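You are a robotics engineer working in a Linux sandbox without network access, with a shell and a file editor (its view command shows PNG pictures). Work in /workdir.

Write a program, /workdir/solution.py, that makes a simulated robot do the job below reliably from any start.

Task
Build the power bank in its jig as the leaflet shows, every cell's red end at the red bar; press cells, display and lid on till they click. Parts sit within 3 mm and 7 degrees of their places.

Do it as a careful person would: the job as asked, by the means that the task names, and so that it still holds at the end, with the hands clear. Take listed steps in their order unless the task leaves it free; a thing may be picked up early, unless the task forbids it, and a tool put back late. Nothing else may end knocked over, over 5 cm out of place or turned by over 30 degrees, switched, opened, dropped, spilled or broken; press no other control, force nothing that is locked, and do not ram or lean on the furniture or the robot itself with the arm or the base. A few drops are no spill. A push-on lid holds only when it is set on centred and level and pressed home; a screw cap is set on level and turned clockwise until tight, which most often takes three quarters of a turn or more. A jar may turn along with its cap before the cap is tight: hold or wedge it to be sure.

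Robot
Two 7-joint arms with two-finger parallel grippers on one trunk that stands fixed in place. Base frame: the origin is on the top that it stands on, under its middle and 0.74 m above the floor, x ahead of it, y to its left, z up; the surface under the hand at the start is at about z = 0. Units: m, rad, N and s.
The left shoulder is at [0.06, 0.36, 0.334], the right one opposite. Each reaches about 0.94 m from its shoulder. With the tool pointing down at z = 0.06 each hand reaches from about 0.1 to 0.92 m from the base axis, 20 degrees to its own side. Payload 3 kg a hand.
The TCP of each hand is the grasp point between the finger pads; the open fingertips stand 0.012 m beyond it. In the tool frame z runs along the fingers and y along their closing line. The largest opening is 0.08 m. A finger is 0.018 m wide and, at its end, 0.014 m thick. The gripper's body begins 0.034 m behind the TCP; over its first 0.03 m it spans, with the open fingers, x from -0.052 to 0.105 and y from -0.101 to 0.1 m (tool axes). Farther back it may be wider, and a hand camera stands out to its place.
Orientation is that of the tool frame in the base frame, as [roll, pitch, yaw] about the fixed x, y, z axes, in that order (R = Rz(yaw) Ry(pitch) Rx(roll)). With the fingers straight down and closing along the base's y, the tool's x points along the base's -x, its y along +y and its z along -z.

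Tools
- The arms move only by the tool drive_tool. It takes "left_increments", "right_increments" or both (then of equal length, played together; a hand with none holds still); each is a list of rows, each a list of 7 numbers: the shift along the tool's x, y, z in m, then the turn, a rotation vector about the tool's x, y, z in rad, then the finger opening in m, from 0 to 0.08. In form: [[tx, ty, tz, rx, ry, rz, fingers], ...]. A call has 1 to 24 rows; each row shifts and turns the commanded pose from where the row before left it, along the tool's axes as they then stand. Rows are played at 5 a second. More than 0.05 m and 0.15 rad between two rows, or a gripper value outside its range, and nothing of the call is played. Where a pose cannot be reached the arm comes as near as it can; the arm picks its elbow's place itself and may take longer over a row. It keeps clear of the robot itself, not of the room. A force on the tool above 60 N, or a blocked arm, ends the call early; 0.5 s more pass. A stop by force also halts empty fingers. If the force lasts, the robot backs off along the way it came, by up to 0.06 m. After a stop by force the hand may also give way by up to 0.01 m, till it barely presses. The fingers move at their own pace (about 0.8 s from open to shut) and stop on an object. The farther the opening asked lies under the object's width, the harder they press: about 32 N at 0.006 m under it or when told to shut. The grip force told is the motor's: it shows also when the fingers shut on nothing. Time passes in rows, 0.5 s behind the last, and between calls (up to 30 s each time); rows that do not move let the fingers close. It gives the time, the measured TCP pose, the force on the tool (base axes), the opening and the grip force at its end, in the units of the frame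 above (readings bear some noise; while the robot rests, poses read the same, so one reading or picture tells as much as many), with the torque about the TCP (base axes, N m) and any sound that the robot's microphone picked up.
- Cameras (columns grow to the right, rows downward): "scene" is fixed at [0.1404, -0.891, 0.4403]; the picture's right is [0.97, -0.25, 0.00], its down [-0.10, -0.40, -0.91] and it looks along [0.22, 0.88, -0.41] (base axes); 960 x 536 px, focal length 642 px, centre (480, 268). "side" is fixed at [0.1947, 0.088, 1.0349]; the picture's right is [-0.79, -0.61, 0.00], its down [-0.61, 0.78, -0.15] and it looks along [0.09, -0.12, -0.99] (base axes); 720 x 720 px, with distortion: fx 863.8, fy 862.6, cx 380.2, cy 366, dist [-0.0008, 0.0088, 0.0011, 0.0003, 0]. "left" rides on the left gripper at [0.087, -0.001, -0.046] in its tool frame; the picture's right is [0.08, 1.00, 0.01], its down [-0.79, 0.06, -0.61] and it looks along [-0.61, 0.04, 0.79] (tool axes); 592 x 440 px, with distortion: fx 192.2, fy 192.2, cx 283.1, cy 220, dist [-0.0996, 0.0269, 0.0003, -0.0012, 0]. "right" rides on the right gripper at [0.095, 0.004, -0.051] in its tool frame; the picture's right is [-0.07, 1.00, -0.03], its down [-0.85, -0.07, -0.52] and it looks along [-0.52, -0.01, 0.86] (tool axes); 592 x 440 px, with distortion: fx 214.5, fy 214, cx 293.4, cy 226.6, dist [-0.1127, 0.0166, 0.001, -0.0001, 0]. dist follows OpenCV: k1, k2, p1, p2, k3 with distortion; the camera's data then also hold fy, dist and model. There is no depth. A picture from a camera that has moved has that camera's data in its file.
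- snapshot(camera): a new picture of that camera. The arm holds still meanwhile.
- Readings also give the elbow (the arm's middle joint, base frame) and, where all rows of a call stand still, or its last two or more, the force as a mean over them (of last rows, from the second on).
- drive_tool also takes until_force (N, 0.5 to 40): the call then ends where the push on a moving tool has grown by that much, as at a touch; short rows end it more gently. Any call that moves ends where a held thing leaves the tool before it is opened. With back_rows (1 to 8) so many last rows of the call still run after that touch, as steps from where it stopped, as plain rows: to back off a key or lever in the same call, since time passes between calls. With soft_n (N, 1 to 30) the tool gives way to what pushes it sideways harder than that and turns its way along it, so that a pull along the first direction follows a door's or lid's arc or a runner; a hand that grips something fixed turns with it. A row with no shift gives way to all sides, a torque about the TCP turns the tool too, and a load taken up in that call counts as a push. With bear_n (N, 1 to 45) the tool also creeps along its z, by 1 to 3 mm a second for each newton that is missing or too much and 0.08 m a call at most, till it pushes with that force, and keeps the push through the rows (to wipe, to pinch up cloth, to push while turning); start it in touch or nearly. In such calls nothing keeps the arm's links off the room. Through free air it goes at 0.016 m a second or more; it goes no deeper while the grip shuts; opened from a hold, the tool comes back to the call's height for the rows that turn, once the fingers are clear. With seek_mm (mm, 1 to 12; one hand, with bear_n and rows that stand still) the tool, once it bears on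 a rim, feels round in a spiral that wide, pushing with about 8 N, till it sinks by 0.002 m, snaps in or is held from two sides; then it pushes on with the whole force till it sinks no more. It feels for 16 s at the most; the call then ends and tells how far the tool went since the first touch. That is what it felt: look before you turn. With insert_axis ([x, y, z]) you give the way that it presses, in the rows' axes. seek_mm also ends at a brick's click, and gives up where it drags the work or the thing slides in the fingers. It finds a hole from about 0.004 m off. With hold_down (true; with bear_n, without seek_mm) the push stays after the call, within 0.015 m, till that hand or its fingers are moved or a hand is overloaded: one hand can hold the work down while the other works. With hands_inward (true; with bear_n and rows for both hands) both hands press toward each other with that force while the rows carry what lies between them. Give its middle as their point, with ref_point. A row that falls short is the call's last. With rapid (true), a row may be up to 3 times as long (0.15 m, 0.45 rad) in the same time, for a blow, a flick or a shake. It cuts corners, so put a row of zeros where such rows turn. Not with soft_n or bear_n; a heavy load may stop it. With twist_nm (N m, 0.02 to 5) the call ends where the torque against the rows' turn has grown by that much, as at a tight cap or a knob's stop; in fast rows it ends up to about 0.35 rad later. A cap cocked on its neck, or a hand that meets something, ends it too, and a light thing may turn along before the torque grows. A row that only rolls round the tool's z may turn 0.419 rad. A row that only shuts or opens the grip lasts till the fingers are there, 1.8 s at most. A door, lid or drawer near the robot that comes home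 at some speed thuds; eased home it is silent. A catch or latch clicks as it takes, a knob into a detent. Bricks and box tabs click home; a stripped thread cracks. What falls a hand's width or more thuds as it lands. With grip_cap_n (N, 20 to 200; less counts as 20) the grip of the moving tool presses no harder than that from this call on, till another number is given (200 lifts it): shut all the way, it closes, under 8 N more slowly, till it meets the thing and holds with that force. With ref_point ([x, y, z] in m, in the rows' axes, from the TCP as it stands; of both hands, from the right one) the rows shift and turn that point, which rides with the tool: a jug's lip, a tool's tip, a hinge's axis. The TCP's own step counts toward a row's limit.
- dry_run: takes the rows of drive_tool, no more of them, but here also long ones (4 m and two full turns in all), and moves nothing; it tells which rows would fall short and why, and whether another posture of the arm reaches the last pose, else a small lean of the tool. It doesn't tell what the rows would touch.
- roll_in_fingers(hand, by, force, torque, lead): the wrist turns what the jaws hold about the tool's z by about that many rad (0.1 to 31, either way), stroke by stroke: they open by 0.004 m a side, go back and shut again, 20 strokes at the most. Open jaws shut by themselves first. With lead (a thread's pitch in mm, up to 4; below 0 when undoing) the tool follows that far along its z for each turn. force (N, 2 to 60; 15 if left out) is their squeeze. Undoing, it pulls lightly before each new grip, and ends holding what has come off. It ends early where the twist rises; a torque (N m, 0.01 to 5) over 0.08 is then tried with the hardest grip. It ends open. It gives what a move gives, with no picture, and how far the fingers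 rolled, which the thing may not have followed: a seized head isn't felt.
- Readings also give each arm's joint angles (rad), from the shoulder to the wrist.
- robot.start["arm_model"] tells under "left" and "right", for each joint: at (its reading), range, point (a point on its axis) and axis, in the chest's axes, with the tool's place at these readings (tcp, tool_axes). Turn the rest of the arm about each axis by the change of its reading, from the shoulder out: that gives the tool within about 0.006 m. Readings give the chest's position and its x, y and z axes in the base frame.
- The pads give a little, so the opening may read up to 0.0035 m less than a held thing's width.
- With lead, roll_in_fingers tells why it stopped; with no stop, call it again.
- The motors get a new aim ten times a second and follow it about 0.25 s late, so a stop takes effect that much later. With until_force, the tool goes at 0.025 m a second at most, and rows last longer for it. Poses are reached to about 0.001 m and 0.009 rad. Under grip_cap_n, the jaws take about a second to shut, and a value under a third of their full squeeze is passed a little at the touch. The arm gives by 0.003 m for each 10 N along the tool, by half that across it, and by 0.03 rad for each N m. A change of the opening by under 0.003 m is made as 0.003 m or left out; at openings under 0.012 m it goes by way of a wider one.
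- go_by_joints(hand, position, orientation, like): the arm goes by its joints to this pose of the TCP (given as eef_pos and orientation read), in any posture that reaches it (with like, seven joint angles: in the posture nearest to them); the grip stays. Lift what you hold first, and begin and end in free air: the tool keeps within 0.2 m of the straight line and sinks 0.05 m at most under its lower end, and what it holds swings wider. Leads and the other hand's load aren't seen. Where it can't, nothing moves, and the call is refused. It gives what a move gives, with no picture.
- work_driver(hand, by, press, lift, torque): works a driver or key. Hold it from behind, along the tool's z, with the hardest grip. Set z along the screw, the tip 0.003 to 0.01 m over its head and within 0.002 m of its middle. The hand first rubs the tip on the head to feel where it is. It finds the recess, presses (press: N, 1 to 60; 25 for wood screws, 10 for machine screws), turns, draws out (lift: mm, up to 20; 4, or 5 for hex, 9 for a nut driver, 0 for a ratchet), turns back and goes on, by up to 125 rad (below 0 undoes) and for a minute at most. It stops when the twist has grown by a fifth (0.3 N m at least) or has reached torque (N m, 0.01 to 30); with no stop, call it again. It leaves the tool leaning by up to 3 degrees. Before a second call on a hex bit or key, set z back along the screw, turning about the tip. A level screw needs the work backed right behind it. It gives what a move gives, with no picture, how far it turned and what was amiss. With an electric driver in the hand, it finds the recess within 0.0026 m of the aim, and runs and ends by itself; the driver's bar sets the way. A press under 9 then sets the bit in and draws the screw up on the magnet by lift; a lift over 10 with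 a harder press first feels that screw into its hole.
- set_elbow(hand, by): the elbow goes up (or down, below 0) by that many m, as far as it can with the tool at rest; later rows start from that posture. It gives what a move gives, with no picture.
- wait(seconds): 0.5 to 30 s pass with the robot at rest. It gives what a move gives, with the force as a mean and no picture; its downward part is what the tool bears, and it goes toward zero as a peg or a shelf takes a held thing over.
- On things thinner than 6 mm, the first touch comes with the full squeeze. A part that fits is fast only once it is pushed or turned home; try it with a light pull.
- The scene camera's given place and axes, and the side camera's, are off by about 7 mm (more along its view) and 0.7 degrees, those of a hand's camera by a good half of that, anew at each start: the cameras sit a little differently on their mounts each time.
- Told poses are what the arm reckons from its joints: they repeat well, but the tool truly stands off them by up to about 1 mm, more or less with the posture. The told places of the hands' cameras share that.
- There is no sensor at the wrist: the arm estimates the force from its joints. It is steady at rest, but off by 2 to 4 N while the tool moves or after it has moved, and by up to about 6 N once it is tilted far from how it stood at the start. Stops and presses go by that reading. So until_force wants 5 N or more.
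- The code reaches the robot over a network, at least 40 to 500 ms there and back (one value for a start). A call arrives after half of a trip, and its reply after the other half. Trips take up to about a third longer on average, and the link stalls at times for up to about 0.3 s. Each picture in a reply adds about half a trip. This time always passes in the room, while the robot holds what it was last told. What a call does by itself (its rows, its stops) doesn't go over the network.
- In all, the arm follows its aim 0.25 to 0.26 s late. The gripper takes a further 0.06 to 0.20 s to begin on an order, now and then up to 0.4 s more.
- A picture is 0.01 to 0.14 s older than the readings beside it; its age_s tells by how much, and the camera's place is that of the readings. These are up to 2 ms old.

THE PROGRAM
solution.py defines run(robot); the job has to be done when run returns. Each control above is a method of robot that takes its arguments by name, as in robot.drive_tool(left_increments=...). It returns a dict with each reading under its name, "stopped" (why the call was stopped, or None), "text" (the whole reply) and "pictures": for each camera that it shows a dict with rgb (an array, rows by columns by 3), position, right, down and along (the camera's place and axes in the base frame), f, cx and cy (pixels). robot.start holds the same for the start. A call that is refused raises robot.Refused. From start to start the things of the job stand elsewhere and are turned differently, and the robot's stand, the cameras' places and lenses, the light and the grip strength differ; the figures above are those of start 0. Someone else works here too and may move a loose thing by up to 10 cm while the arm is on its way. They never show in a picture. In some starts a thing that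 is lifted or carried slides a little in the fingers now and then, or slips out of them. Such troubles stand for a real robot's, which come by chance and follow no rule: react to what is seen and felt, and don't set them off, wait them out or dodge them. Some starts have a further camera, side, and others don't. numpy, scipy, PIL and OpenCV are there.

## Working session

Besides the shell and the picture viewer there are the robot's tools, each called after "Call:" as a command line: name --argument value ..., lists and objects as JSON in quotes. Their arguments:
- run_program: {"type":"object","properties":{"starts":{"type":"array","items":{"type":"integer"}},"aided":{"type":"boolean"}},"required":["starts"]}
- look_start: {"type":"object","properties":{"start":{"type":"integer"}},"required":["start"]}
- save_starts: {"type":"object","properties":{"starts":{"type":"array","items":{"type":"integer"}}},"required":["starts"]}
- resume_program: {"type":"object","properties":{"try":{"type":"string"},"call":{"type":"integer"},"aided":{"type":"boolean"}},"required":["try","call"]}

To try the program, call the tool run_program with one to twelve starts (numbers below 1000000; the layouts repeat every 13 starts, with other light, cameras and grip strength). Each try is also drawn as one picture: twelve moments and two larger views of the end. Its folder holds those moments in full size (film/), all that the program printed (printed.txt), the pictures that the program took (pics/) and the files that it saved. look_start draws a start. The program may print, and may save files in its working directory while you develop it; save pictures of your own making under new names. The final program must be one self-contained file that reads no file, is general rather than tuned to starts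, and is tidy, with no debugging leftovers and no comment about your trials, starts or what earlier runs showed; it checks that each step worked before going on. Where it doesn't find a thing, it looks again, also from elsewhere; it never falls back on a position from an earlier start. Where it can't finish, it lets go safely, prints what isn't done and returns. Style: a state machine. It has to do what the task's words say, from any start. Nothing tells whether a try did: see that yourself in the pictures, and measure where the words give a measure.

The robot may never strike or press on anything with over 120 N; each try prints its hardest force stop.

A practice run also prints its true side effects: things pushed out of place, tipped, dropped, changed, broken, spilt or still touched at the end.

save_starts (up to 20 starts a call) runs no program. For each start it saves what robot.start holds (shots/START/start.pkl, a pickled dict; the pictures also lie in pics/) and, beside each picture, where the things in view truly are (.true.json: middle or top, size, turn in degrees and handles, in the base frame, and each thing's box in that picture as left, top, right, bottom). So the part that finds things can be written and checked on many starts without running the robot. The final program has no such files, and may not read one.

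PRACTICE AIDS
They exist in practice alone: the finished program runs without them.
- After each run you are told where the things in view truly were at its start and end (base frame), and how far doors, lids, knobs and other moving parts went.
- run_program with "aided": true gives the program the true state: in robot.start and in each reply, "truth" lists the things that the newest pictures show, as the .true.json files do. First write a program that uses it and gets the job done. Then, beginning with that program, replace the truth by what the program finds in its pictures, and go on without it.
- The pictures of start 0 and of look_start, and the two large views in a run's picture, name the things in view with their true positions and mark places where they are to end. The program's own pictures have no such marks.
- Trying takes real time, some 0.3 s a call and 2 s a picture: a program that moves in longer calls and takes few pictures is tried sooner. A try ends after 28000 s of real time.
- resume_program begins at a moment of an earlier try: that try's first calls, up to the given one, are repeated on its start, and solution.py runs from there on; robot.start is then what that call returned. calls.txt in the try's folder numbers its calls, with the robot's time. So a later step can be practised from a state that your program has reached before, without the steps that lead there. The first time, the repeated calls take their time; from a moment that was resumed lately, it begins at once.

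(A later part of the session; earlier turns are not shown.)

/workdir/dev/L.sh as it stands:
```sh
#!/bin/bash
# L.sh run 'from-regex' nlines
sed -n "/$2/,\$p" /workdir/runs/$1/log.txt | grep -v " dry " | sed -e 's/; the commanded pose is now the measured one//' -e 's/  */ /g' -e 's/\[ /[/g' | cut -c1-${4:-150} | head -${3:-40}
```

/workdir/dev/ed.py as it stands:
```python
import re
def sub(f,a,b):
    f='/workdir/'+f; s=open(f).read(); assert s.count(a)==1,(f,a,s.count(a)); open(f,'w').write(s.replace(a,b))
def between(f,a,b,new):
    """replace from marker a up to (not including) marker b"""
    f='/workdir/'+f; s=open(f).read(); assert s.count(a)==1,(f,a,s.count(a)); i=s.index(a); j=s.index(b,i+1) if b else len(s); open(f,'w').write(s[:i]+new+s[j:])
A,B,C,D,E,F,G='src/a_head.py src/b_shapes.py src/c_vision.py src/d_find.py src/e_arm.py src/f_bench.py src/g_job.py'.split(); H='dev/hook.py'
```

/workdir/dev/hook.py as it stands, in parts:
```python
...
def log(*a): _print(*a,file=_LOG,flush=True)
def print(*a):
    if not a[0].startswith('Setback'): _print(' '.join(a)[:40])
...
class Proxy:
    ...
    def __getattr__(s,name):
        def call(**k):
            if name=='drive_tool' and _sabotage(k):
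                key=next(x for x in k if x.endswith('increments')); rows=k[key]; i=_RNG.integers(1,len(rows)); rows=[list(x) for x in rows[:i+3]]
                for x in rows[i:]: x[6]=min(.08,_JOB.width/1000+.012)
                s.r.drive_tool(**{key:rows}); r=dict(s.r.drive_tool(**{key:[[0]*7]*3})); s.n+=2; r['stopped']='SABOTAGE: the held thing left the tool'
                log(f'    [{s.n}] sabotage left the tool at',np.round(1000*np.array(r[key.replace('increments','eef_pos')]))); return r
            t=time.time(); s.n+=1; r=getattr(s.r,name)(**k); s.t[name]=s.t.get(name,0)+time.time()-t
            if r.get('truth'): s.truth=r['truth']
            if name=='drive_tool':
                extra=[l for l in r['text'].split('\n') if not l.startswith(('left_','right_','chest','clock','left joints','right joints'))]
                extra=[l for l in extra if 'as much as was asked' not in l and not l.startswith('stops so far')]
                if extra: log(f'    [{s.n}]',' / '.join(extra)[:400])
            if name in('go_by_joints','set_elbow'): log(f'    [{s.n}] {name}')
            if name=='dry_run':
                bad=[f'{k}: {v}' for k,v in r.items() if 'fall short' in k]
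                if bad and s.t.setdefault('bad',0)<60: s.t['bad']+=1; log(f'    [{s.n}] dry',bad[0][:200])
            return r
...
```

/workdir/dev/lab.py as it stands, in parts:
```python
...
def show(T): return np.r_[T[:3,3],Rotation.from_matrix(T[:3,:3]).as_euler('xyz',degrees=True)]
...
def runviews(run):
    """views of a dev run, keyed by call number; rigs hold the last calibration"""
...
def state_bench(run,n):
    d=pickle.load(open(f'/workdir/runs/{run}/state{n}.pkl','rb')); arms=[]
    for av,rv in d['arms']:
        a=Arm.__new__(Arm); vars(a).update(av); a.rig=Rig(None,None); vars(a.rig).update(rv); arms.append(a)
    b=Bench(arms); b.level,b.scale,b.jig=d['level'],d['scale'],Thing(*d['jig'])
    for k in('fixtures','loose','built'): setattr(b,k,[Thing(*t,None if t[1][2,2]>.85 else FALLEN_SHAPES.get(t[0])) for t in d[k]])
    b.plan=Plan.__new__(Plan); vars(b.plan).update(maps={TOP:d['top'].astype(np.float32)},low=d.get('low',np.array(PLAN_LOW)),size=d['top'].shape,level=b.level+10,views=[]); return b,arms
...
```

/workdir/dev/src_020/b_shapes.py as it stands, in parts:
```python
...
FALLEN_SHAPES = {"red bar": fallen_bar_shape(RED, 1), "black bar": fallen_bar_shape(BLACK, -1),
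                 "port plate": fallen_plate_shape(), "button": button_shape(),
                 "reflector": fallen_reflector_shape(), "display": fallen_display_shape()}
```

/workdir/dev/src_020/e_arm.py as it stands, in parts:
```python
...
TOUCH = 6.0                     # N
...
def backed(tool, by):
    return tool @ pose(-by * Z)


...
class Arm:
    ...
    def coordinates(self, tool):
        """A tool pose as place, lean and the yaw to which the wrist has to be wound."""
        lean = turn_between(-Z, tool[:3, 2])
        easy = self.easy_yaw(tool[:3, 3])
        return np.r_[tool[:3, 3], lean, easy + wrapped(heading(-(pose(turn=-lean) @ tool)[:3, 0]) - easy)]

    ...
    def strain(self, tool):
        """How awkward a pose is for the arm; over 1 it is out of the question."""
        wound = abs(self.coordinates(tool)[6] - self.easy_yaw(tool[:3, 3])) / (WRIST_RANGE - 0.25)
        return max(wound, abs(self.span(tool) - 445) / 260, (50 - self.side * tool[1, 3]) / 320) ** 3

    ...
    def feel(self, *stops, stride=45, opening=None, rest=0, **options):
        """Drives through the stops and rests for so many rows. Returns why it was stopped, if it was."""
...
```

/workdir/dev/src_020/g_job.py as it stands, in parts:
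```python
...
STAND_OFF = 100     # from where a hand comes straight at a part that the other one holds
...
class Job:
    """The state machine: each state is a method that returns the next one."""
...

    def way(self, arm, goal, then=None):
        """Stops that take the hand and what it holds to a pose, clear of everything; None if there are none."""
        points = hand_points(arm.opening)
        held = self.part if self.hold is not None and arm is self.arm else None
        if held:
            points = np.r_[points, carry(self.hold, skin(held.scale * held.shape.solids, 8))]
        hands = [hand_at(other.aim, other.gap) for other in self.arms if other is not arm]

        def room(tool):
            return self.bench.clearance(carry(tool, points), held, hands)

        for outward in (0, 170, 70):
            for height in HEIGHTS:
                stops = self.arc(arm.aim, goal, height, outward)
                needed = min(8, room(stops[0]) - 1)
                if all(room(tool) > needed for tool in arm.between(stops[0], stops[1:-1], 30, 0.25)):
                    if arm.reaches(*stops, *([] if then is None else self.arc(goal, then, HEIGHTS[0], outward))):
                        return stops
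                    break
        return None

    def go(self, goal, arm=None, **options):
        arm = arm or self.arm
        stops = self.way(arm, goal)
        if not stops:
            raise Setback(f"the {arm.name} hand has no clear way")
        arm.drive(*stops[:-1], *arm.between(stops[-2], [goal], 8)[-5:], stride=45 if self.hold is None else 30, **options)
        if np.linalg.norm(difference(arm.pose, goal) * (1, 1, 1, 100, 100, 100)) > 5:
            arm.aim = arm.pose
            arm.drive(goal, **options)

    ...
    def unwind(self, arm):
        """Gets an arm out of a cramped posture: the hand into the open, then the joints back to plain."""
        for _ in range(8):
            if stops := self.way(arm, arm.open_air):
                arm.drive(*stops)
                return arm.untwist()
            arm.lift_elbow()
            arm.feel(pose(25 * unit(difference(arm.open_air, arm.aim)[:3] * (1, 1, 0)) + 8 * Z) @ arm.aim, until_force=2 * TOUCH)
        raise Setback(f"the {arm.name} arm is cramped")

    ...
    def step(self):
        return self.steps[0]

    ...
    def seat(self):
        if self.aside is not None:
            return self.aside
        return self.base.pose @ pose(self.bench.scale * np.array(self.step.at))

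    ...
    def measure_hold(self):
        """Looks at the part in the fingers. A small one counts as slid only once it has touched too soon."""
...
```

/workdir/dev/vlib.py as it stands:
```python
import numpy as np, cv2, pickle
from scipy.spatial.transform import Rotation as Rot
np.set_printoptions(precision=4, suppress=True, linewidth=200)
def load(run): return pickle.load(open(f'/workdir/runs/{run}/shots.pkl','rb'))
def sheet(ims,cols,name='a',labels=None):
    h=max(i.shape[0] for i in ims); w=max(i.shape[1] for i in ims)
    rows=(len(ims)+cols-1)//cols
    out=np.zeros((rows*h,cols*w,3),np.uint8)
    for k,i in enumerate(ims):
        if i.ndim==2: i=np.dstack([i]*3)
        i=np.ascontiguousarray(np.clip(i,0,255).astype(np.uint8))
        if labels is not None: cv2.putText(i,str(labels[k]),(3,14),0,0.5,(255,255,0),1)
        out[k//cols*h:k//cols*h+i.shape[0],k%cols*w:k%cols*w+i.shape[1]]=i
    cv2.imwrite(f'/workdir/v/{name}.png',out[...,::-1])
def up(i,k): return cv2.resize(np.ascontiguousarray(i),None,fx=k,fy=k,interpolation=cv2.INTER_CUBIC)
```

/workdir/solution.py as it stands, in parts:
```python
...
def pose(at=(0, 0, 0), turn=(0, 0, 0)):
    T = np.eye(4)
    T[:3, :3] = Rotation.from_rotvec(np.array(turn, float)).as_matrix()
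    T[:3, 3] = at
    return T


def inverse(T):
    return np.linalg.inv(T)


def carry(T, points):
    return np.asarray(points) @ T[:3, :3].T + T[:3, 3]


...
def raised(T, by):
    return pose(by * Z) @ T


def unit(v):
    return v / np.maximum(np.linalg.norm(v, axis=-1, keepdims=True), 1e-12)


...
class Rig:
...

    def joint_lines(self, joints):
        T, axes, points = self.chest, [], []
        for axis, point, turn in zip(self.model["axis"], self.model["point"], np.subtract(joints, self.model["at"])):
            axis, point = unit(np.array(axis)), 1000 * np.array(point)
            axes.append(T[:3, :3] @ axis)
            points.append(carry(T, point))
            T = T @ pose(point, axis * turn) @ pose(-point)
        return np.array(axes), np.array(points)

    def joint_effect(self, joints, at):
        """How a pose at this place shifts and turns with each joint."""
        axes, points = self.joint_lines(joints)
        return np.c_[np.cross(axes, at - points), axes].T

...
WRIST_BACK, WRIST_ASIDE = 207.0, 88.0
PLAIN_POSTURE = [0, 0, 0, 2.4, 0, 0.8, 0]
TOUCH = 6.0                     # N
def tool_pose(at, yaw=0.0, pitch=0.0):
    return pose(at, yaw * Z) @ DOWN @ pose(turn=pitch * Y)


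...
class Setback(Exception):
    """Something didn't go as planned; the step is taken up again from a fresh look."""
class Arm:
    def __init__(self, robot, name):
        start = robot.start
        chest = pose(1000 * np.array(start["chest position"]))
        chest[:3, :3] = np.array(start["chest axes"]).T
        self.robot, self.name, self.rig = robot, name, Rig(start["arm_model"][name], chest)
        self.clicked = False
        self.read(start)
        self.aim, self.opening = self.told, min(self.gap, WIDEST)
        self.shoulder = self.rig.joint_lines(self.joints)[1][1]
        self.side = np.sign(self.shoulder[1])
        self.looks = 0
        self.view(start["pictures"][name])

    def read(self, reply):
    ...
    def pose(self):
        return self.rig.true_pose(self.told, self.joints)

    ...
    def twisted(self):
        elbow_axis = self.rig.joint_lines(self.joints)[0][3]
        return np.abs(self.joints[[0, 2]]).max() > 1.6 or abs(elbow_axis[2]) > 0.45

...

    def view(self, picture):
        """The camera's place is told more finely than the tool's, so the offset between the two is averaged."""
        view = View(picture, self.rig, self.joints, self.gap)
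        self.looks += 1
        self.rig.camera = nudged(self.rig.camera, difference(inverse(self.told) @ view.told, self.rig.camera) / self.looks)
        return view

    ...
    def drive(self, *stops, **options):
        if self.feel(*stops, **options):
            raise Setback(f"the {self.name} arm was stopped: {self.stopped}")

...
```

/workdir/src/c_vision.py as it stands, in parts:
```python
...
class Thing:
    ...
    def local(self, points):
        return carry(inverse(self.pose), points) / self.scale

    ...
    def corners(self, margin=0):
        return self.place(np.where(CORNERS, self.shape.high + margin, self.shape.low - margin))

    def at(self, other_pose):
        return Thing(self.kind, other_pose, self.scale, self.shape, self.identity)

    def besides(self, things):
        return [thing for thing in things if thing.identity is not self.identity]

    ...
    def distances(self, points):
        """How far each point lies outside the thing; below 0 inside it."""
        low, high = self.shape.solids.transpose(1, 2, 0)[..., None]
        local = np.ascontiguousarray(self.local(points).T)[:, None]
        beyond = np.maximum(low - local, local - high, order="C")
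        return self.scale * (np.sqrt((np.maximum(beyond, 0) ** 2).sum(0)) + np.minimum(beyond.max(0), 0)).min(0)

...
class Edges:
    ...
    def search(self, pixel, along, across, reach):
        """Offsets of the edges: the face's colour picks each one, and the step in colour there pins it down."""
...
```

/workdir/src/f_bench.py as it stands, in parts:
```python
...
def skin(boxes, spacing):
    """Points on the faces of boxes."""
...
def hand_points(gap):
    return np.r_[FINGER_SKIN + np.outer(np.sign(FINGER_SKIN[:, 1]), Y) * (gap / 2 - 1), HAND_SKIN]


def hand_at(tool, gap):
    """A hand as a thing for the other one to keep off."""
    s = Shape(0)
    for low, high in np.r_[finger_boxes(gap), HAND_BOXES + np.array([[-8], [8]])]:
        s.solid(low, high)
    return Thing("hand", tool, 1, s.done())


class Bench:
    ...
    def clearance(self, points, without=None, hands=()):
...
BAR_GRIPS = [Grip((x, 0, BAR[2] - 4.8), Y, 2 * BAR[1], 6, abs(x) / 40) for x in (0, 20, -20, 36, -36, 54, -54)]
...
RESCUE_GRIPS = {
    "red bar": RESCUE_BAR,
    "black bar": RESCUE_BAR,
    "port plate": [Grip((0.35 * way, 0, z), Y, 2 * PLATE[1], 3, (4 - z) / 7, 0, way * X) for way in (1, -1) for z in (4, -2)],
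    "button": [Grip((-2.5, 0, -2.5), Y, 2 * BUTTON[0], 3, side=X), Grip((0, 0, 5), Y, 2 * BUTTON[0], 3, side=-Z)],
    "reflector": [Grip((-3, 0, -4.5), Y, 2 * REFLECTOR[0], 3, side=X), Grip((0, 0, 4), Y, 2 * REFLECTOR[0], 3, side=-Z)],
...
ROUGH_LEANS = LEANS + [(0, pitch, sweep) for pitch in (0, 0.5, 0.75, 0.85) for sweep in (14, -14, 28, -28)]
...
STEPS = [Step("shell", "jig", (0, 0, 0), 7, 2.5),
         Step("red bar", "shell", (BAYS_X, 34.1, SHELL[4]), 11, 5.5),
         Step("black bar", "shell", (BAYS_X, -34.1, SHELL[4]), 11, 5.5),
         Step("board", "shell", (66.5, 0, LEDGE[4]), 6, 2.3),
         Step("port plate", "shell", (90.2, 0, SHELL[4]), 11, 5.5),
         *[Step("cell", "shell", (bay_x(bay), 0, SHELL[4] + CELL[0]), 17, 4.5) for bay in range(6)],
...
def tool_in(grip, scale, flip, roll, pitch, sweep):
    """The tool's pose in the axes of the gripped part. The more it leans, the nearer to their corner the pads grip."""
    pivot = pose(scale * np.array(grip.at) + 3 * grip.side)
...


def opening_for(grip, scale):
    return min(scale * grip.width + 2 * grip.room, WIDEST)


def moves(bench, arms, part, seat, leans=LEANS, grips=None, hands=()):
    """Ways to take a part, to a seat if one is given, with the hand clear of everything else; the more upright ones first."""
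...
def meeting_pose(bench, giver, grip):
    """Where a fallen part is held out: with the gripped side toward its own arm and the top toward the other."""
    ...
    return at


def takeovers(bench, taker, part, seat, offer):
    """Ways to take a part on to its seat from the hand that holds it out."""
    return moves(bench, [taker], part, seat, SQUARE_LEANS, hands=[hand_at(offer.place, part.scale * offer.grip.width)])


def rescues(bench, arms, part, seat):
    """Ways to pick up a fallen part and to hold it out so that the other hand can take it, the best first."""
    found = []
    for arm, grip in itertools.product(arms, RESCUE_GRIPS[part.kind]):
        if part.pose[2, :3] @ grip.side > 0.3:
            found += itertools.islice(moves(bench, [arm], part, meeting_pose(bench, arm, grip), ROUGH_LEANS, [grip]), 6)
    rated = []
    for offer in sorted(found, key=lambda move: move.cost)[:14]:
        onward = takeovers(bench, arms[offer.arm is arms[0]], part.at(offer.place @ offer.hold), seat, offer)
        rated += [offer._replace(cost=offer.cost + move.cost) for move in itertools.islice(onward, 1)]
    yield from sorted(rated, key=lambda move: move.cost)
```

```bash
cd /workdir && cp -r src dev/src_020b && python - <<'E'
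exec(open('dev/ed.py').read())
between(C,'    def joint_lines(self, joints):','    def joint_effect','''    def chain(self, joints):
        """The joints' axes, points on them, and the pose of the last link."""
        T, axes, points = self.chest, [], []
        for axis, point, turn in zip(self.model["axis"], self.model["point"], np.subtract(joints, self.model["at"])):
            axis, point = unit(np.array(axis)), 1000 * np.array(point)
            axes.append(T[:3, :3] @ axis)
            points.append(carry(T, point))
            T = T @ pose(point, axis * turn) @ pose(-point)
        return np.array(axes), np.array(points), T

''')
sub(C,'axes, points = self.joint_lines(joints)','axes, points, _ = self.chain(joints)')
sub(E,'self.rig.joint_lines(self.joints)[1][1]','self.rig.chain(self.joints)[1][1]')
sub(E,'PLAIN_POSTURE = [0, 0, 0, 2.4, 0, 0.8, 0]','PLAIN_POSTURE = np.array([0, -0.55, 0, 2.6, 0, 1.09, 0])')
between(E,'        elbow_axis = ','    def view(self','''        elbow_axis = self.rig.chain(self.joints)[0][3]
        return np.abs(self.joints[[0, 2, 4]]).max() > 1.6 or abs(elbow_axis[2]) > 0.45

    def tool_at(self, joints):
        return self.rig.chain(joints)[2] @ inverse(self.rig.chain(self.joints)[2]) @ self.told

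    def back_to_plain(self):
        """Postures, a small step apart, that lead to the plain one."""
        return np.linspace(self.joints, PLAIN_POSTURE, int(np.abs(self.joints - PLAIN_POSTURE).max() / 0.2) + 3)[1:]

    def take_posture(self, joints):
        tool = self.tool_at(joints)
        self.read(self.robot.go_by_joints(hand=self.name, position=(tool[:3, 3] / 1000).tolist(), like=joints.tolist(),
                                          orientation=Rotation.from_matrix(tool[:3, :3]).as_euler("xyz").tolist()))
        self.aim = self.told
        if self.stopped:
            raise Setback(f"the {self.name} arm was stopped: {self.stopped}")

''')
E
grep -n "joint_lines\|open_air\|untwist\|lift_elbow" src/*.py dev/hook.py
cat src/[a-e]*.py > solution.py; cat >> solution.py <<'E'
def run(robot):
    np.set_printoptions(precision=2,suppress=True,linewidth=200)
    arms={n:Arm(robot,n) for n in('right','left')}
    for a in arms.values():
        x,y,z=a.aim[:3,3]; a.drive(raised(a.aim,max(0,330-z)),tool_pose((410,y,340)))
        for q in a.back_to_plain(): a.take_posture(q)
        print(a.name,a.joints,a.told[:3,3])
    for n,q,f in (('left',[-0.09,0.2,-0.02,2.4,-2.29,-0.5,0.7],1),('left',[2.11,0.61,-0.95,2.45,1.05,0.57,-1.41],.85),('right',[0.63,0.1,-0.6,2.6,-2.14,-0.31,-0.95],1),('left',[-0.64,0.79,1.31,2.57,0.61,-0.09,-0.21],1),('right',[-2.6,.3,2.6,2.6,0,.8,0],1)):
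        a=arms[n]; q=PLAIN_POSTURE+f*(np.array(q)-PLAIN_POSTURE); out=np.linspace(PLAIN_POSTURE,q,int(np.abs(q-PLAIN_POSTURE).max()/.4)+3)[1:]
        print(n,'lowest',min(a.tool_at(p)[2,3] for p in out),a.tool_at(q)[:3,3])
        try:
            e=[]
            for p in out: a.take_posture(p); e.append(np.abs(a.joints-p).max())
            print(' out',np.array(e),a.joints); e=[]; a.drive(raised(a.aim,10),rest=2); print(' after drive',a.joints)
            for p in a.back_to_plain(): a.take_posture(p); e.append(np.abs(a.joints-p).max())
            print(' back',np.array(e),a.joints)
        except Exception as x: print('  EX',x,np.array(e),a.joints)
    print(a.text[:200])
E
```

```text
src/g_job.py:112:            if stops := self.way(arm, arm.open_air):
src/g_job.py:114:                return arm.untwist()
src/g_job.py:115:            arm.lift_elbow()
src/g_job.py:116:            arm.feel(pose(25 * unit(difference(arm.open_air, arm.aim)[:3] * (1, 1, 0)) + 8 * Z) @ arm.aim, until_force=2 * TOUCH)
src/g_job.py:567:        if not self.way(arm, arm.open_air):
```

Call:
run_program --starts '[4]' --aided true

```text
start 4: the program ran to its end; ended at 132 s after 104 calls; force stops 0; side effects: none; picture: runs/021_start4/film.png
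truly, at the start (base frame, m): power bank shell middle [0.461, -0.002, 0.002], turned -88.0 degrees; red contact bar middle [0.491, 0.217, 0.003], turned -91.0 degrees; black contact bar middle [0.449, 0.218, 0.003], turned -91.0 degrees; power bank board middle [0.375, -0.154, 0.007], turned -91.0 degrees; port plate middle [0.238, -0.165, 0.005], turned -1.0 degrees; cell strap middle [0.298, -0.2, 0.003], turned -91.0 degrees; lamp reflector middle [0.218, -0.211, 0.0], turned -79.0 degrees; power button middle [0.23, 0.073, -0.003], turned 102.0 degrees; round cell middle [0.427, 0.36, 0.0], turned -126.0 degrees; round cell middle [0.375, 0.22, 0.004], turned -91.0 degrees; round cell middle [0.374, 0.165, 0.004], turned -91.0 degrees; round cell middle [0.277, 0.347, -0.001], turned -131.0 degrees; round cell middle [0.27, 0.221, 0.004], turned -91.0 degrees; round cell middle [0.269, 0.167, 0.004], turned -91.0 degrees; charge display middle [0.144, -0.16, -0.005], turned 96.0 degrees; power bank lid middle [0.388, -0.332, 0.008], turned 13.0 degrees
truly, at the end (base frame, m): power bank shell middle [0.461, -0.002, 0.002], turned -88.0 degrees; red contact bar middle [0.491, 0.217, 0.003], turned -91.0 degrees; black contact bar middle [0.449, 0.218, 0.003], turned -91.0 degrees; power bank board middle [0.375, -0.154, 0.007], turned -91.0 degrees; port plate middle [0.238, -0.165, 0.005], turned -1.0 degrees; cell strap middle [0.298, -0.2, 0.003], turned -91.0 degrees; lamp reflector middle [0.218, -0.211, 0.0], turned -79.0 degrees; power button middle [0.23, 0.073, -0.003], turned 102.0 degrees; round cell middle [0.427, 0.36, 0.0], turned -126.0 degrees; round cell middle [0.375, 0.22, 0.004], turned -91.0 degrees; round cell middle [0.374, 0.165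, 0.004], turned -91.0 degrees; round cell middle [0.277, 0.347, -0.001], turned -131.0 degrees; round cell middle [0.27, 0.221, 0.004], turned -91.0 degrees; round cell middle [0.269, 0.167, 0.004], turned -91.0 degrees; charge display middle [0.144, -0.16, -0.005], turned 96.0 degrees; power bank lid middle [0.388, -0.332, 0.008], turned 13.0 degrees
right [-0.   -0.55 -0.    2.6   0.    1.09 -0.  ] [ 432.3 -361.2  335.6]
left [ 0.   -0.55 -0.    2.6  -0.    1.08  0.  ] [432.6 360.3 336.1]
left lowest 160.38072011453067 [457.16 270.8  160.38]
 out [0.01 0.01 0.05 0.08 0.08 0.03 0.05] [-0.04  0.2  -0.07  2.41 -2.26 -0.5   0.67]
 after drive [-0.02  0.18 -0.09  2.4  -2.31 -0.52  0.73]
 back [0.02 0.08 0.14 0.02 0.02 0.01 0.01 0.03 0.   0.01 0.   0.   0.01] [ 0.01 -0.55 -0.01  2.6  -0.    1.09  0.  ]
left lowest 61.795315808739645 [316.45  11.16  61.8 ]
 out [0.01 0.02 0.06 0.07 0.06 0.08] [ 1.72  0.4  -0.73  2.48  0.84  0.62 -1.17]
 after drive [ 1.73  0.37 -0.76  2.49  0.8   0.62 -1.13]
 back [0.07 0.01 0.05 0.07 0.01 0.02 0.02 0.01 0.   0.  ] [-0.   -0.55  0.    2.6   0.    1.09 -0.  ]
right lowest 140.0688697749303 [ 412.87 -235.96  140.07]
 out [0.01 0.02 0.02 0.03 0.13 0.22 0.02] [ 0.62  0.1  -0.6   2.61 -2.13 -0.31 -0.97]
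 after drive [ 0.69  0.08 -0.64  2.57 -2.27 -0.33 -0.79]
 back [0.04 0.07 0.1  0.03 0.02 0.04 0.01 0.05 0.01 0.01 0.   0.01 0.  ] [ 0.   -0.55 -0.    2.6   0.    1.09 -0.  ]
left lowest 89.22240588820694 [427.52   2.17 135.78]
 out [0.   0.08 0.02 0.01 0.04] [-0.64  0.79  1.31  2.57  0.57 -0.09 -0.17]
 after drive [-0.67  0.76  1.33  2.58  0.58 -0.07 -0.16]
 back [0.03 0.02 0.02 0.02 0.1  0.02 0.01 0.01] [ 0.   -0.55  0.    2.6   0.    1.08 -0.  ]
right lowest 138.10667144277386 [ 479.57 -337.67  246.45]
 out [0.01 0.04 0.03 0.07 0.07 0.1  0.11 0.13] [-2.48  0.33  2.47  2.6  -0.06  0.8   0.05]
 after drive [-2.48  0.35  2.48  2.59 -0.08  0.83  0.07]
 back [0.   0.01 0.05 0.07 0.02 0.05 0.06 0.03 0.05 0.02 0.01 0.01 0.   0.  ] [-0.   -0.55  0.    2.6   0.    1.09  0.  ]
clock: 132.1
left_eef_pos: [0.4319, 0.3596, 0.3353]
left_orientation: [-3.142, 0.004, 3.14]
left_wrist_force: [-0.6, -0.3, -2.1]
left_wrist_torque: [-0.15, -0.19, 0.0]
left_finger_gap: 0.0801
left_gri
```

```bash
cd /workdir && python - <<'E'
exec(open('dev/ed.py').read())
between(G,'    def way(self, arm, goal','        for outward in','''    def room_for(self, arm):
        """A function that tells how clear of everything the hand and what it holds are at a pose."""
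        points = hand_points(arm.opening)
        held = self.part if self.hold is not None and arm is self.arm else None
        if held:
            points = np.r_[points, carry(self.hold, skin(held.scale * held.shape.solids, 8))]
        hands = [hand_at(other.aim, other.gap) for other in self.arms if other is not arm]
        return lambda tool: self.bench.clearance(carry(tool, points), held, hands)

    def way(self, arm, goal, then=None):
        """Stops that take the hand to a pose, clear of everything; None if there are none."""
        room = self.room_for(arm)
''')
sub(G,'''        stops = self.way(arm, goal)
        if not stops:
''','''        if not (stops := self.way(arm, goal)):
            self.unwind(arm)
        if not (stops := stops or self.way(arm, goal)):
''')
between(G,'        """Gets an arm out of a cramped','        raise Setback(f"the {arm.name} arm is cramped','''        """Brings an arm back to its plain posture, by its joints, once the hand has risen clear."""
        room = self.room_for(arm)
        for _ in range(10):
            if all(room(arm.tool_at(joints)) > 8 for joints in arm.back_to_plain(0.05)):
                return arm.take_postures(arm.back_to_plain(0.2)[1:])
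            inward = unit(((330, 150 * arm.side, 0) - arm.aim[:3, 3]) * (1, 1, 0))
            arm.feel(pose(15 * inward + 20 * Z) @ arm.aim, until_force=2 * TOUCH)
''')
sub(G,'self.way(arm, arm.open_air)','self.way(arm, arm.tool_at(PLAIN_POSTURE))')
between(E,'    def back_to_plain(self)','    def view(self','''    def back_to_plain(self, step):
        """Postures, at most a step apart, that lead from this one to the plain one."""
        return np.linspace(self.joints, PLAIN_POSTURE, int(np.abs(self.joints - PLAIN_POSTURE).max() / step) + 3)

    def take_postures(self, postures):
        for joints in postures:
            tool = self.tool_at(joints)
            self.read(self.robot.go_by_joints(hand=self.name, position=(tool[:3, 3] / 1000).tolist(), like=joints.tolist(),
                                              orientation=Rotation.from_matrix(tool[:3, :3]).as_euler("xyz").tolist()))
            self.aim = self.told
            if self.stopped:
                raise Setback(f"the {self.name} arm was stopped: {self.stopped}")

''')
sub(H,"            if name in('go_by_joints','set_elbow'): log(f'    [{s.n}] {name}')","            if name=='go_by_joints' and s.t.get('gj')!=s.n-1: log(f'    [{s.n}] unwind from',np.array(k['like']))\n            if name=='go_by_joints': s.t['gj']=s.n")
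E
sed -n '/== step 2 black bar call 407/,+16p' runs/020_start56/log.txt | cut -c1-250; grep -n "== step 4" runs/020_start56/log.txt | head -2;  dev/L.sh 020_start56 '== step 4 port' 34 170
```

```text
== step 2 black bar call 407 t 1018 cpu 238 mb 620
    sight [411, 414] [ 0.03 -0.01 -0.12 -0.   -0.   -0.  ] [0.82 0.84] foot 23.56
    sight [411, 414, 417] [ 0.   -0.03  0.12  0.   -0.    0.  ] [0.81 0.86 0.91] foot 23.53
    home 1 [-0.39 -0.52 -0.63 -1.82 -0.04  0.39]
  approach left grip 17 at 45 cost 4.8 drop 0.0 [391. 125.  27.] [-0.  -0.  -1.6] [-0.79 -0.    0.  ]
    [419] feel [-0.49 -0.42 -0.23] z 25.68 F [ 0.3 -0.3  1.1] gap 24.10
  grasp gap-width -1.51 hold [-48.18   9.   -10.92  90.     0.05  -0.  ]
  bring -> hand_over
    [425] TRUTH off [-0.81  0.69  0.07] tilt 45
  !! hand_over [429] the other hand doesn't get at the black bar
  !! recover [434] it found no way there; nothing moved
  !! recover [439] it found no way there; nothing moved
  !! recover [444] it found no way there; nothing moved
  !! recover [449] it found no way there; nothing moved
  !! recover [454] it found no way there; nothing moved
  !! recover [459] it found no way there; nothing moved
  !! recover [464] it found no way there; nothing moved
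141:== step 4 port plate call 573 t 1206 cpu 249 mb 620
153:== step 4 port plate call 602 t 1239 cpu 250 mb 620
== step 4 port plate call 573 t 1206 cpu 249 mb 620
 sight [580, 583] [-0.35 0.44 0.02 0. 0. 0.03] [0.9 0.85] foot 4.45
 sight [580, 583, 586] [-0.02 -0. 0. -0. -0. -0. ] [0.89 0.85 0.59] foot 4.45
 home 2 [0.26 0.04 0.17 0.27 3.51 0.68]
 approach right grip 2 at 0 cost 1.0 drop 0.0 [238. -165. 23.] [0. 0. 1.55] [-0. -0. -0.02]
 [589] feel [0.05 0.54 0.33] z 22.93 F [-0.1 -2.6 0.1] gap 13.90
 grasp gap-width -1.24 hold [-0.32 0. -28.5 0.06 0. -90. ]
 [595] sabotage left the tool at [286. -106. 61.]
 !! bring [595] the right arm was stopped: SABOTAGE: the held thing left the tool
 [602] go_by_joints
 recover -> next_step
== step 4 port plate call 602 t 1239 cpu 250 mb 620
 stray port plate [605] within 190: [281.19 -136.68 0.9 ] tilt 55 share 0.96 TRUE [281. -137. 1.] 56 11s
 stray port plate [617] within 25: [280.96 -136.64 1.04] tilt 55 share 0.80 TRUE [281. -137. 1.] 56 10s
 search -> next_step
== step 4 port plate call 626 t 1284 cpu 272 mb 620
 make_room -> approach
 sight [630, 633] [-0.47 -0.52 0.77 0. -0. -0.15] [0.61 0.6 ] foot 11.13
 sight [630, 633, 636] [-0.01 0.11 0.03 0. 0. 0.02] [0.6 0.59 0.68] foot 11.16
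 home 2 [-0.28 -0.01 -0.26 1.77 1.39 -2.9 ]
 approach right grip 18 at 0 cost 1.1 drop 1.1 [298. -199. 12.] [0. 0. 1.55] [0. -0. 1.56]
 [639] feel [-0.49 -0.32 0.32] z 12.58 F [-1.8 -2.3 -0.6] gap 24.90
 grasp gap-width -1.04 hold [0.43 0. -11.38 0. 0.09 -0. ]
 bring hold change [0.12 0.03 -0. -0. 0. -0.13]
 [647] feel [-0.21 -0.19 2.96] z 2.28 F [-0.1 -0.7 1.1] gap 17.70
 lay_aside -> next_step
== step 4 port plate call 649 t 1319 cpu 274 mb 620
 !! make_room [649] the port plate lies where no hand gets at it
 recover -> next_step
== step 4 port plate call 651 t 1321 cpu 275 mb 620
 stray port plate [654] within 190: [282.25 -138.82 -4.54] tilt 90 share 0.97 TRUE [282. -139. -4.] 90 20s
 stray port plate [666] within 25: [282.17 -138.79 -4.7 ] tilt 90 share 0.76 TRUE [282. -139. -4.] 90 17s
 search -> next_step
== step 4 port plate call 675 t 1385 cpu 312 mb 620
```

```bash
cd /workdir/dev && sed -n 424,430p ../runs/020_start56/calls.txt; cat t43.py; cat > t53.py <<'E'
exec(open('lab.py').read())
run='020_start56'; b,arms=state_bench(run,407); V,_=runviews(run); v=V[425]
j=Job.__new__(Job); j.arms=arms; j.bench=b; j.steps=STEPS[2:]; j.aside=None; j.arm=giver=arms[1]; taker=arms[0]
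j.part=part=next(t for t in b.loose if t.kind=='black bar'); m=next(j.moves(part)); print(m.grip,show(m.place),show(v.tool))
j.move=m; j.hold=v.s['hold']; print(show(j.hold),show(m.hold)); giver.aim=giver.told=v.tool; giver.gap=v.gap
for hold in (m.hold,j.hold):
    part.pose=v.tool@hold
    for mv in itertools.islice(takeovers(b,taker,part,j.seat,m._replace(place=v.tool)),5):
        taker.reaches=lambda *a:True
        print(mv.cost,mv.grip.at,taker.coordinates(mv.pick),bool(j.way(taker,backed(mv.pick,STAND_OFF))))
    print(show(taker.aim))
E
python t53.py
```

```text
424 718.7 s drive_tool
425 719.1 s snapshot
426 721.0 s drive_tool
427 723.2 s drive_tool
428 723.5 s dry_run
429 725.2 s drive_tool
430 726.9 s drive_tool
exec(open('lab.py').read())
def test(r,left):
  st=sorted(int(f.split('state')[-1][:-4]) for f in glob.glob(f'/workdir/runs/{r}/state*'))
  n=next(n for n in st if pickle.load(open(f'/workdir/runs/{r}/state{n}.pkl','rb'))['left']==left)
  b,arms=state_bench(r,n); j=Job.__new__(Job); j.bench,j.arms,j.steps,j.aside,j.tried,j.hold,j.arm,j.effort,j.presses,j.lost=b,arms,STEPS[-left:],None,[],None,arms[0],0,0,None
  j.use=lambda a:None
  for a in arms: a.reaches=lambda *a:True; a.aim=tool_pose((370, 460 * a.side, 380), -a.side * np.pi / 2)
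  t0=time.time(); s=j.next_step
  try:
    while s!=j.approach and s.__name__ in('next_step','make_room'): s=s()
  except Setback as e: print(r,left,e); return
  m=j.move if s==j.approach else None
  if not m or m.cost>4 or j.aside is not None: print(r,j.step.kind,s.__name__,m and (j.part.kind,m.arm.name,round(m.cost,1),m.grip.width,m.grip.room,m.pick[:3,3].round(),m.arm.coordinates(m.pick)[[3,4,6]],j.aside is not None and j.aside[:2,3].round()),f'{time.time()-t0:.0f}s')
for r in ['019_start48']+[f'018_start{k}' for k in (26,27,28,29,30,31,32,33,34,35,37,38)]:
  for left in (16,15,14,13,12,11,5,4,3,2,1):
    try: test(r,left)
    except StopIteration: pass
Grip(at=(45, 0.35, 8.5), across=array([0., 0., 1.]), width=17.0, room=3, cost=0.0, roll=0, side=array([0., 1., 0.])) [ 427.67    2.38  135.06 -135.      0.   -180.  ] [ 427.42    2.06  135.18 -134.73   -0.05  179.68]
[  48.18    9.     10.92  -90.     -0.05 -180.  ] [  47.67    9.     12.37  -90.      0.   -180.  ]
2.944048720365784 (-36, 0, 12.2) [341.51 -17.45 137.87   0.78  -0.     0.     3.14] True
3.4982194647818106 (-54, 0, 12.2) [322.44 -17.35 137.88   0.78  -0.     0.     3.14] True
3.974657274177099 (-20, 0, 12.2) [357.84 -17.59 137.89   0.77  -0.23   0.     3.05] True
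4.495019248413161 (-36, 0, 12.2) [340.9  -17.49 137.91   0.77  -0.23   0.     3.05] True
5.00760958506491 (-54, 0, 12.2) [321.83 -17.39 137.93   0.77  -0.23   0.     3.05] True
[ 370.   -459.96  379.97 -180.      0.    -90.  ]
[ 370.   -459.96  379.97 -180.      0.    -90.  ]
```

```bash
cd /workdir/dev && sed "s#exec(open('lab.py').read())#exec(open('lab.py').read().replace('/workdir/src/\*.py','/workdir/dev/old020.py'))#" t53.py > t53o.py && sed '/DEV ONLY/,$d' ../runs/020_start56/solution.py > old020.py && python t53o.py; diff <(sed -n '/def hand_over/,/def lay_aside/p' old020.py) <(sed -n '/def hand_over/,/def lay_aside/p' ../src/g_job.py)
```

```text
Grip(at=(45, 0.35, 8.5), across=array([0., 0., 1.]), width=17.0, room=3, cost=0.0, roll=0, side=array([0., 1., 0.])) [ 427.67    2.38  135.06 -135.      0.   -180.  ] [ 427.42    2.06  135.18 -134.73   -0.05  179.68]
[  48.18    9.     10.92  -90.     -0.05 -180.  ] [  47.67    9.     12.37  -90.      0.   -180.  ]
2.944048720365784 (-36, 0, 12.2) [341.51 -17.45 137.87   0.78  -0.     0.     3.14] True
3.4982194647818106 (-54, 0, 12.2) [322.44 -17.35 137.88   0.78  -0.     0.     3.14] True
3.974657274177099 (-20, 0, 12.2) [357.84 -17.59 137.89   0.77  -0.23   0.     3.05] True
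4.495019248413161 (-36, 0, 12.2) [340.9  -17.49 137.91   0.77  -0.23   0.     3.05] True
5.00760958506491 (-54, 0, 12.2) [321.83 -17.39 137.93   0.77  -0.23   0.     3.05] True
[ 370.   -459.96  379.97 -180.      0.    -90.  ]
[ 370.   -459.96  379.97 -180.      0.    -90.  ]
```

```bash
cd /workdir/dev && cat >> t53o.py <<'E'
giver.look=lambda:v; giver.joints=v.joints; j.pecks=0
giver.told=v.told@inverse(giver.rig.camera)
t0=time.time(); j.measure_hold(); print(show(j.hold),show(part.pose),show(giver.pose),time.time()-t0)
for mv in itertools.islice(takeovers(b,taker,part,j.seat,m._replace(place=giver.pose)),3):
    print(mv.cost,bool(j.way(taker,backed(mv.pick,STAND_OFF))),time.time()-t0)
E
python t53o.py | tail -4; grep -c " dry " ../runs/020_start56/log.txt; grep -n " dry " ../runs/020_start56/log.txt | sed -n '1p;$p' | cut -c1-100; sed -n 415,436p ../runs/020_start56/calls.txt
```

```text
5.00760958506491 (-54, 0, 12.2) [321.83 -17.39 137.93   0.77  -0.23   0.     3.05] True
[ 370.   -459.96  379.97 -180.      0.    -90.  ]
[ 370.   -459.96  379.97 -180.      0.    -90.  ]
[  48.15    9.35   10.92  -90.     -0.05 -179.8 ] [379.25   1.16 120.9   44.73  -0.05  -0.49] [ 427.42    2.05  135.18 -134.73   -0.05  179.68] 0.05699777603149414
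10
142:    [576] dry right hand would fall short: row 1, 2, 3, 4, 5 (row 1: the arm would meet the robo
418:    [1311] dry right hand would fall short: row 2 (row 2: joint 4 at its end (1 is at the should
415 702.8 s dry_run
416 705.6 s drive_tool
417 706.0 s snapshot
418 707.9 s drive_tool
419 709.8 s drive_tool
420 711.2 s drive_tool
421 711.5 s snapshot
422 713.3 s drive_tool
423 713.6 s dry_run
424 718.7 s drive_tool
425 719.1 s snapshot
426 721.0 s drive_tool
427 723.2 s drive_tool
428 723.5 s dry_run
429 725.2 s drive_tool
430 726.9 s drive_tool
431 727.2 s dry_run
432 727.6 s dry_run
433 730.1 s drive_tool
434 732.1 s drive_tool
435 732.5 s dry_run
436 732.8 s dry_run
```

```bash
cd /workdir/dev && cat >> t53o.py <<'E'
for grip in BAR_GRIPS[4::2]:
  for flip in (1,-1):
    tool=part.pose@tool_in(grip,part.scale,flip,0,0,0); pts=hand_points(opening_for(grip,part.scale))
    print(grip.at,flip,taker.strain(tool),b.clearance(carry(tool,pts),part,[hand_at(giver.pose,17)]),part.distances(carry(tool,pts)).min())
    tool=j.seat@tool_in(grip,part.scale,flip,0,0,0); print('  seat',taker.strain(tool),b.clearance(carry(tool,hand_points(4)),part))
print(part is j.part, part.shape is FALLEN_SHAPES['black bar'])
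E
python t53o.py | tail -9; sed -n '/^class Thing/,/^def /p' ../src/b_shapes.py
```

```text
(-36, 0, 12.2) 1 0.2842406551414548 0.6536541924429002 5.999999999999987
  seat 1.2179772800064925 1.2795091314651519
(-36, 0, 12.2) -1 0.2842406551414548 0.6536541924429002 5.999999999999987
  seat 0.059951086239546744 1.2795091314651519
(-54, 0, 12.2) 1 0.3559490692698208 0.6374229434165386 5.999999999999987
  seat 1.1972265220337832 1.2795091314651519
(-54, 0, 12.2) -1 0.3559490692698208 0.6374229434165386 5.999999999999987
  seat 0.09171041608787628 1.2795091314651519
True True
```

```bash
cd /workdir && python - <<'E'
exec(open('dev/ed.py').read())
sub(F,'def hand_at(tool, gap):','def hand_at(tool, gap, margin=5):')
sub(F,'HAND_BOXES + np.array([[-8], [8]])','HAND_BOXES + margin * np.array([[-1], [1]])')
sub(F,'def takeovers(bench, taker, part, seat, offer):','def takeovers(bench, taker, part, seat, offer, margin=5):')
sub(F,'hand_at(offer.place, part.scale * offer.grip.width)','hand_at(offer.place, part.scale * offer.grip.width, margin)')
sub(F,'part.at(offer.place @ offer.hold), seat, offer)','part.at(offer.place @ offer.hold), seat, offer, 7.5)')
E
cd dev; cat > t54.py <<'E'
exec(open('lab.py').read())
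import re
for run in sys.argv[1:]:
  done=set()
  for l in open(f'/workdir/runs/{run}/log.txt'):
    if l.startswith('== step'): n=int(re.search(r'call (\d+)',l)[1]); k=int(l.split()[2])
    if 'no hand gets' in l and k not in done:
        done.add(k); b,arms=state_bench(run,n); j=Job.__new__(Job); j.arms=arms; j.bench=b; j.steps=STEPS[k:]; j.aside=None
        for part in [t for t in b.loose if t.kind==j.step.kind]:
            m=next(j.moves(part),None)
            print(run,n,part.kind,show(part.pose),'fallen',part.fallen,'level %.1f'%b.level,'jig-local',b.jig.local(part.middle).round(),'move',m and m.cost,sorted((round(t.distances(part.corners()).min()),t.kind) for t in part.besides(b.parts)+b.fixtures)[:3])
            if part.fallen and not m:
                for arm,grip in itertools.product(arms,RESCUE_GRIPS[part.kind]):
                    if part.pose[2,:3]@grip.side>.3: print('   ',arm.name,grip.at,len(list(itertools.islice(moves(b,[arm],part,None,ROUGH_LEANS,[grip]),3))),len(list(itertools.islice(moves(b,[arm],part,meeting_pose(b,arm,grip),ROUGH_LEANS,[grip]),3))))
E
python t54.py 020_start53 020_start56 020_start59 020_start61
```

```text
020_start53 232 red bar [440.51  -7.68  -0.77  40.39   0.   -87.82] fallen True level -5.5 jig-local [-149.  142.    3.] move None [(1, 'black bar'), (41, 'cell'), (64, 'leaflet')]
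    right (45, 0.35, 8.5) 0 0
    right (-45, 0.35, 8.5) 0 0
    right (58, 0.35, 8.5) 0 0
    right (-58, 0.35, 8.5) 0 0
    right (30, 0.35, 8.5) 0 0
    right (-30, 0.35, 8.5) 0 0
    left (45, 0.35, 8.5) 0 0
    left (-45, 0.35, 8.5) 0 0
    left (58, 0.35, 8.5) 0 0
    left (-58, 0.35, 8.5) 0 0
    left (30, 0.35, 8.5) 0 0
    left (-30, 0.35, 8.5) 0 0
020_start56 649 port plate [ 277.88 -128.5    -5.09   -0.     54.89  -69.26] fallen True level -10.1 jig-local [139. -19.   2.] move None [(7, 'jig'), (29, 'shell'), (38, 'board')]
    right (-0.35, 0, 4) 0 0
    right (-0.35, 0, -2) 0 0
    left (-0.35, 0, 4) 0 0
    left (-0.35, 0, -2) 0 0
020_start56 1114 strap [212.86 -10.61  -8.75   0.     0.    88.04] fallen False level -10.1 jig-local [ 21. -85.  -6.] move 1.966181230157339 [(22, 'jig'), (39, 'shell'), (45, 'cell')]
020_start56 1579 reflector [ 55.82 274.76  -4.9   -0.     0.     0.06] fallen False level -10.1 jig-local [-246. -238.    2.] move None [(-4, 'foot'), (205, 'neighbours'), (214, 'trunk')]
020_start59 800 reflector [ 361.97  -75.26    4.59    0.     13.59 -178.73] fallen False level -7.8 jig-local [57. 32. 10.] move None [(1, 'shell'), (3, 'board'), (3, 'display')]
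020_start59 1092 lid [ 438.69 -231.55    2.76    0.      0.    -83.78] fallen False level -7.8 jig-local [225. 107.  17.] move 0.13710791331002792 [(21, 'jig'), (45, 'shell'), (52, 'port plate')]
020_start61 1131 button [497.21  43.49   2.19  81.01 -90.     0.  ] fallen True level -3.0 jig-local [-13. 215.  -3.] move None [(4, 'leaflet'), (150, 'jig'), (166, 'shell')]
    right (-2.5, 0, -2.5) 0 0
    left (-2.5, 0, -2.5) 0 0<sys>:0: UserWarning: Gimbal lock detected. Setting third angle to zero since it is not possible to uniquely determine all angles.
```

```bash
cd /workdir/dev && cat t18.py; (timeout 560 python t18.py '018_*' > /tmp/a18.txt 2>&1 &) ; timeout 560 python t18.py '020_*' > /tmp/a20.txt 2>&1; sleep 10; cat /tmp/a18.txt /tmp/a20.txt | cut -c1-200
```

```text
exec(open('lab.py').read())
class A:
    def __init__(s,y): s.shoulder=np.array([60,y,334.])
def bench_of(r):
    W,jig,level,T=survey_views(r); b=Bench([A(-360),A(360)]); b.plan=Plan(W,6); b.find_fixtures(b.plan); b.jig=jig; b.measure(); return b,W,T
def test(r):
    b,W,T=bench_of(r); b.find_parts(b.plan); out=[]
    for k,c,yaw in T:
        m=[t for t in b.loose if t.kind==k and np.linalg.norm(t.middle-c)<12]
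        if not m: out.append(f'MISS {k} {c[:2]}')
        elif np.linalg.norm(m[0].middle-c)>2.5: out.append(f'off {k} {(m[0].middle-c).round()}')
        elif k in('shell','red bar','black bar','board','port plate','lid','cell') and abs(wrapped(heading(m[0].pose[:3,0])-np.radians(yaw)))>.3: out.append(f'YAW {k} {np.degrees(wrapped(heading(m[0].pose[:3,0])-np.radians(yaw))):.0f}')
    for t in b.loose:
        if not any(t.kind==k and np.linalg.norm(t.middle-c)<12 for k,c,_ in T): out.append(f'FALSE {t.kind} {t.middle.round()}')
    sh={}
    for t in b.loose: sh[t.kind]=min(sh.get(t.kind,1),agreement(t,nearest_views(W,t.middle),b.parts)[0])
    return r[1:3]+'_'+r.split('start')[1],out,{k:round(float(v),2) for k,v in sh.items() if v<0.58}
if __name__=='__main__':
    import multiprocessing as mp; cv2.setNumThreads(1)
    runs=[d.split('/')[-1] for d in sorted(glob.glob('/workdir/runs/'+sys.argv[1]))]
    with mp.Pool(2) as P:
        for x in P.imap(test,runs): print(*x,flush=True)
```

```bash
cd /workdir/dev; timeout 500 python t18.py '0[12][80]_start[2-6]*' 2>&1 | cut -c1-200
```

```text
multiprocessing.pool.RemoteTraceback: 
"""
Traceback (most recent call last):
  File "/workdir/dev/t18.py", line 7, in test
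    b,W,T=bench_of(r); b.find_parts(b.plan); out=[]
          ~~~~~~~~^^^
  File "/workdir/dev/t18.py", line 5, in bench_of
    W,jig,level,T=survey_views(r); b=Bench([A(-360),A(360)]); b.plan=Plan(W,6); b.find_fixtures(b.plan); b.jig=jig; b.measure(); return b,W,T
                  ~~~~~~~~~~~~^^^
  File "<string>", line 84, in survey_views
  File "<string>", line 41, in runviews
FileNotFoundError: [Errno 2] No such file or directory: '/workdir/runs/010_start4/rigs.pkl'
"""

The above exception was the direct cause of the following exception:

Traceback (most recent call last):
  File "/workdir/dev/t18.py", line 22, in <module>
    for x in P.imap(test,runs): print(*x,flush=True)
             ~~~~~~^^^^^^^^^^^
FileNotFoundError: [Errno 2] No such file or directory: '/workdir/runs/010_start4/rigs.pkl'
```

```bash
cd /workdir/dev && timeout 270 python t18.py '018_*' 2>&1 | cut -c1-200; timeout 290 python t18.py '020_start[56][013-9]' 2>&1 | tail -15 | cut -c1-200
```

```text
18_26 ['off red bar [-0. -1.  3.]'] {}
18_27 [] {'red bar': 0.45}
18_28 ['off red bar [-2.  1.  3.]'] {}
18_29 [] {}
18_30 [] {}
18_31 ['YAW cell 180'] {}
18_32 ['YAW cell -180'] {}
18_33 ['off red bar [-0. -1.  4.]'] {'red bar': 0.51}
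18_34 ['YAW cell -180'] {}
18_35 [] {}
18_37 [] {}
18_38 [] {}
20_53 [] {'red bar': 0.47}
20_54 [] {}
20_55 [] {}
20_56 [] {}
20_57 [] {}
20_58 ['YAW cell -180', 'YAW cell 180'] {}
20_59 [] {}
20_60 ['YAW cell 180'] {}
20_61 [] {}
20_63 [] {}
```

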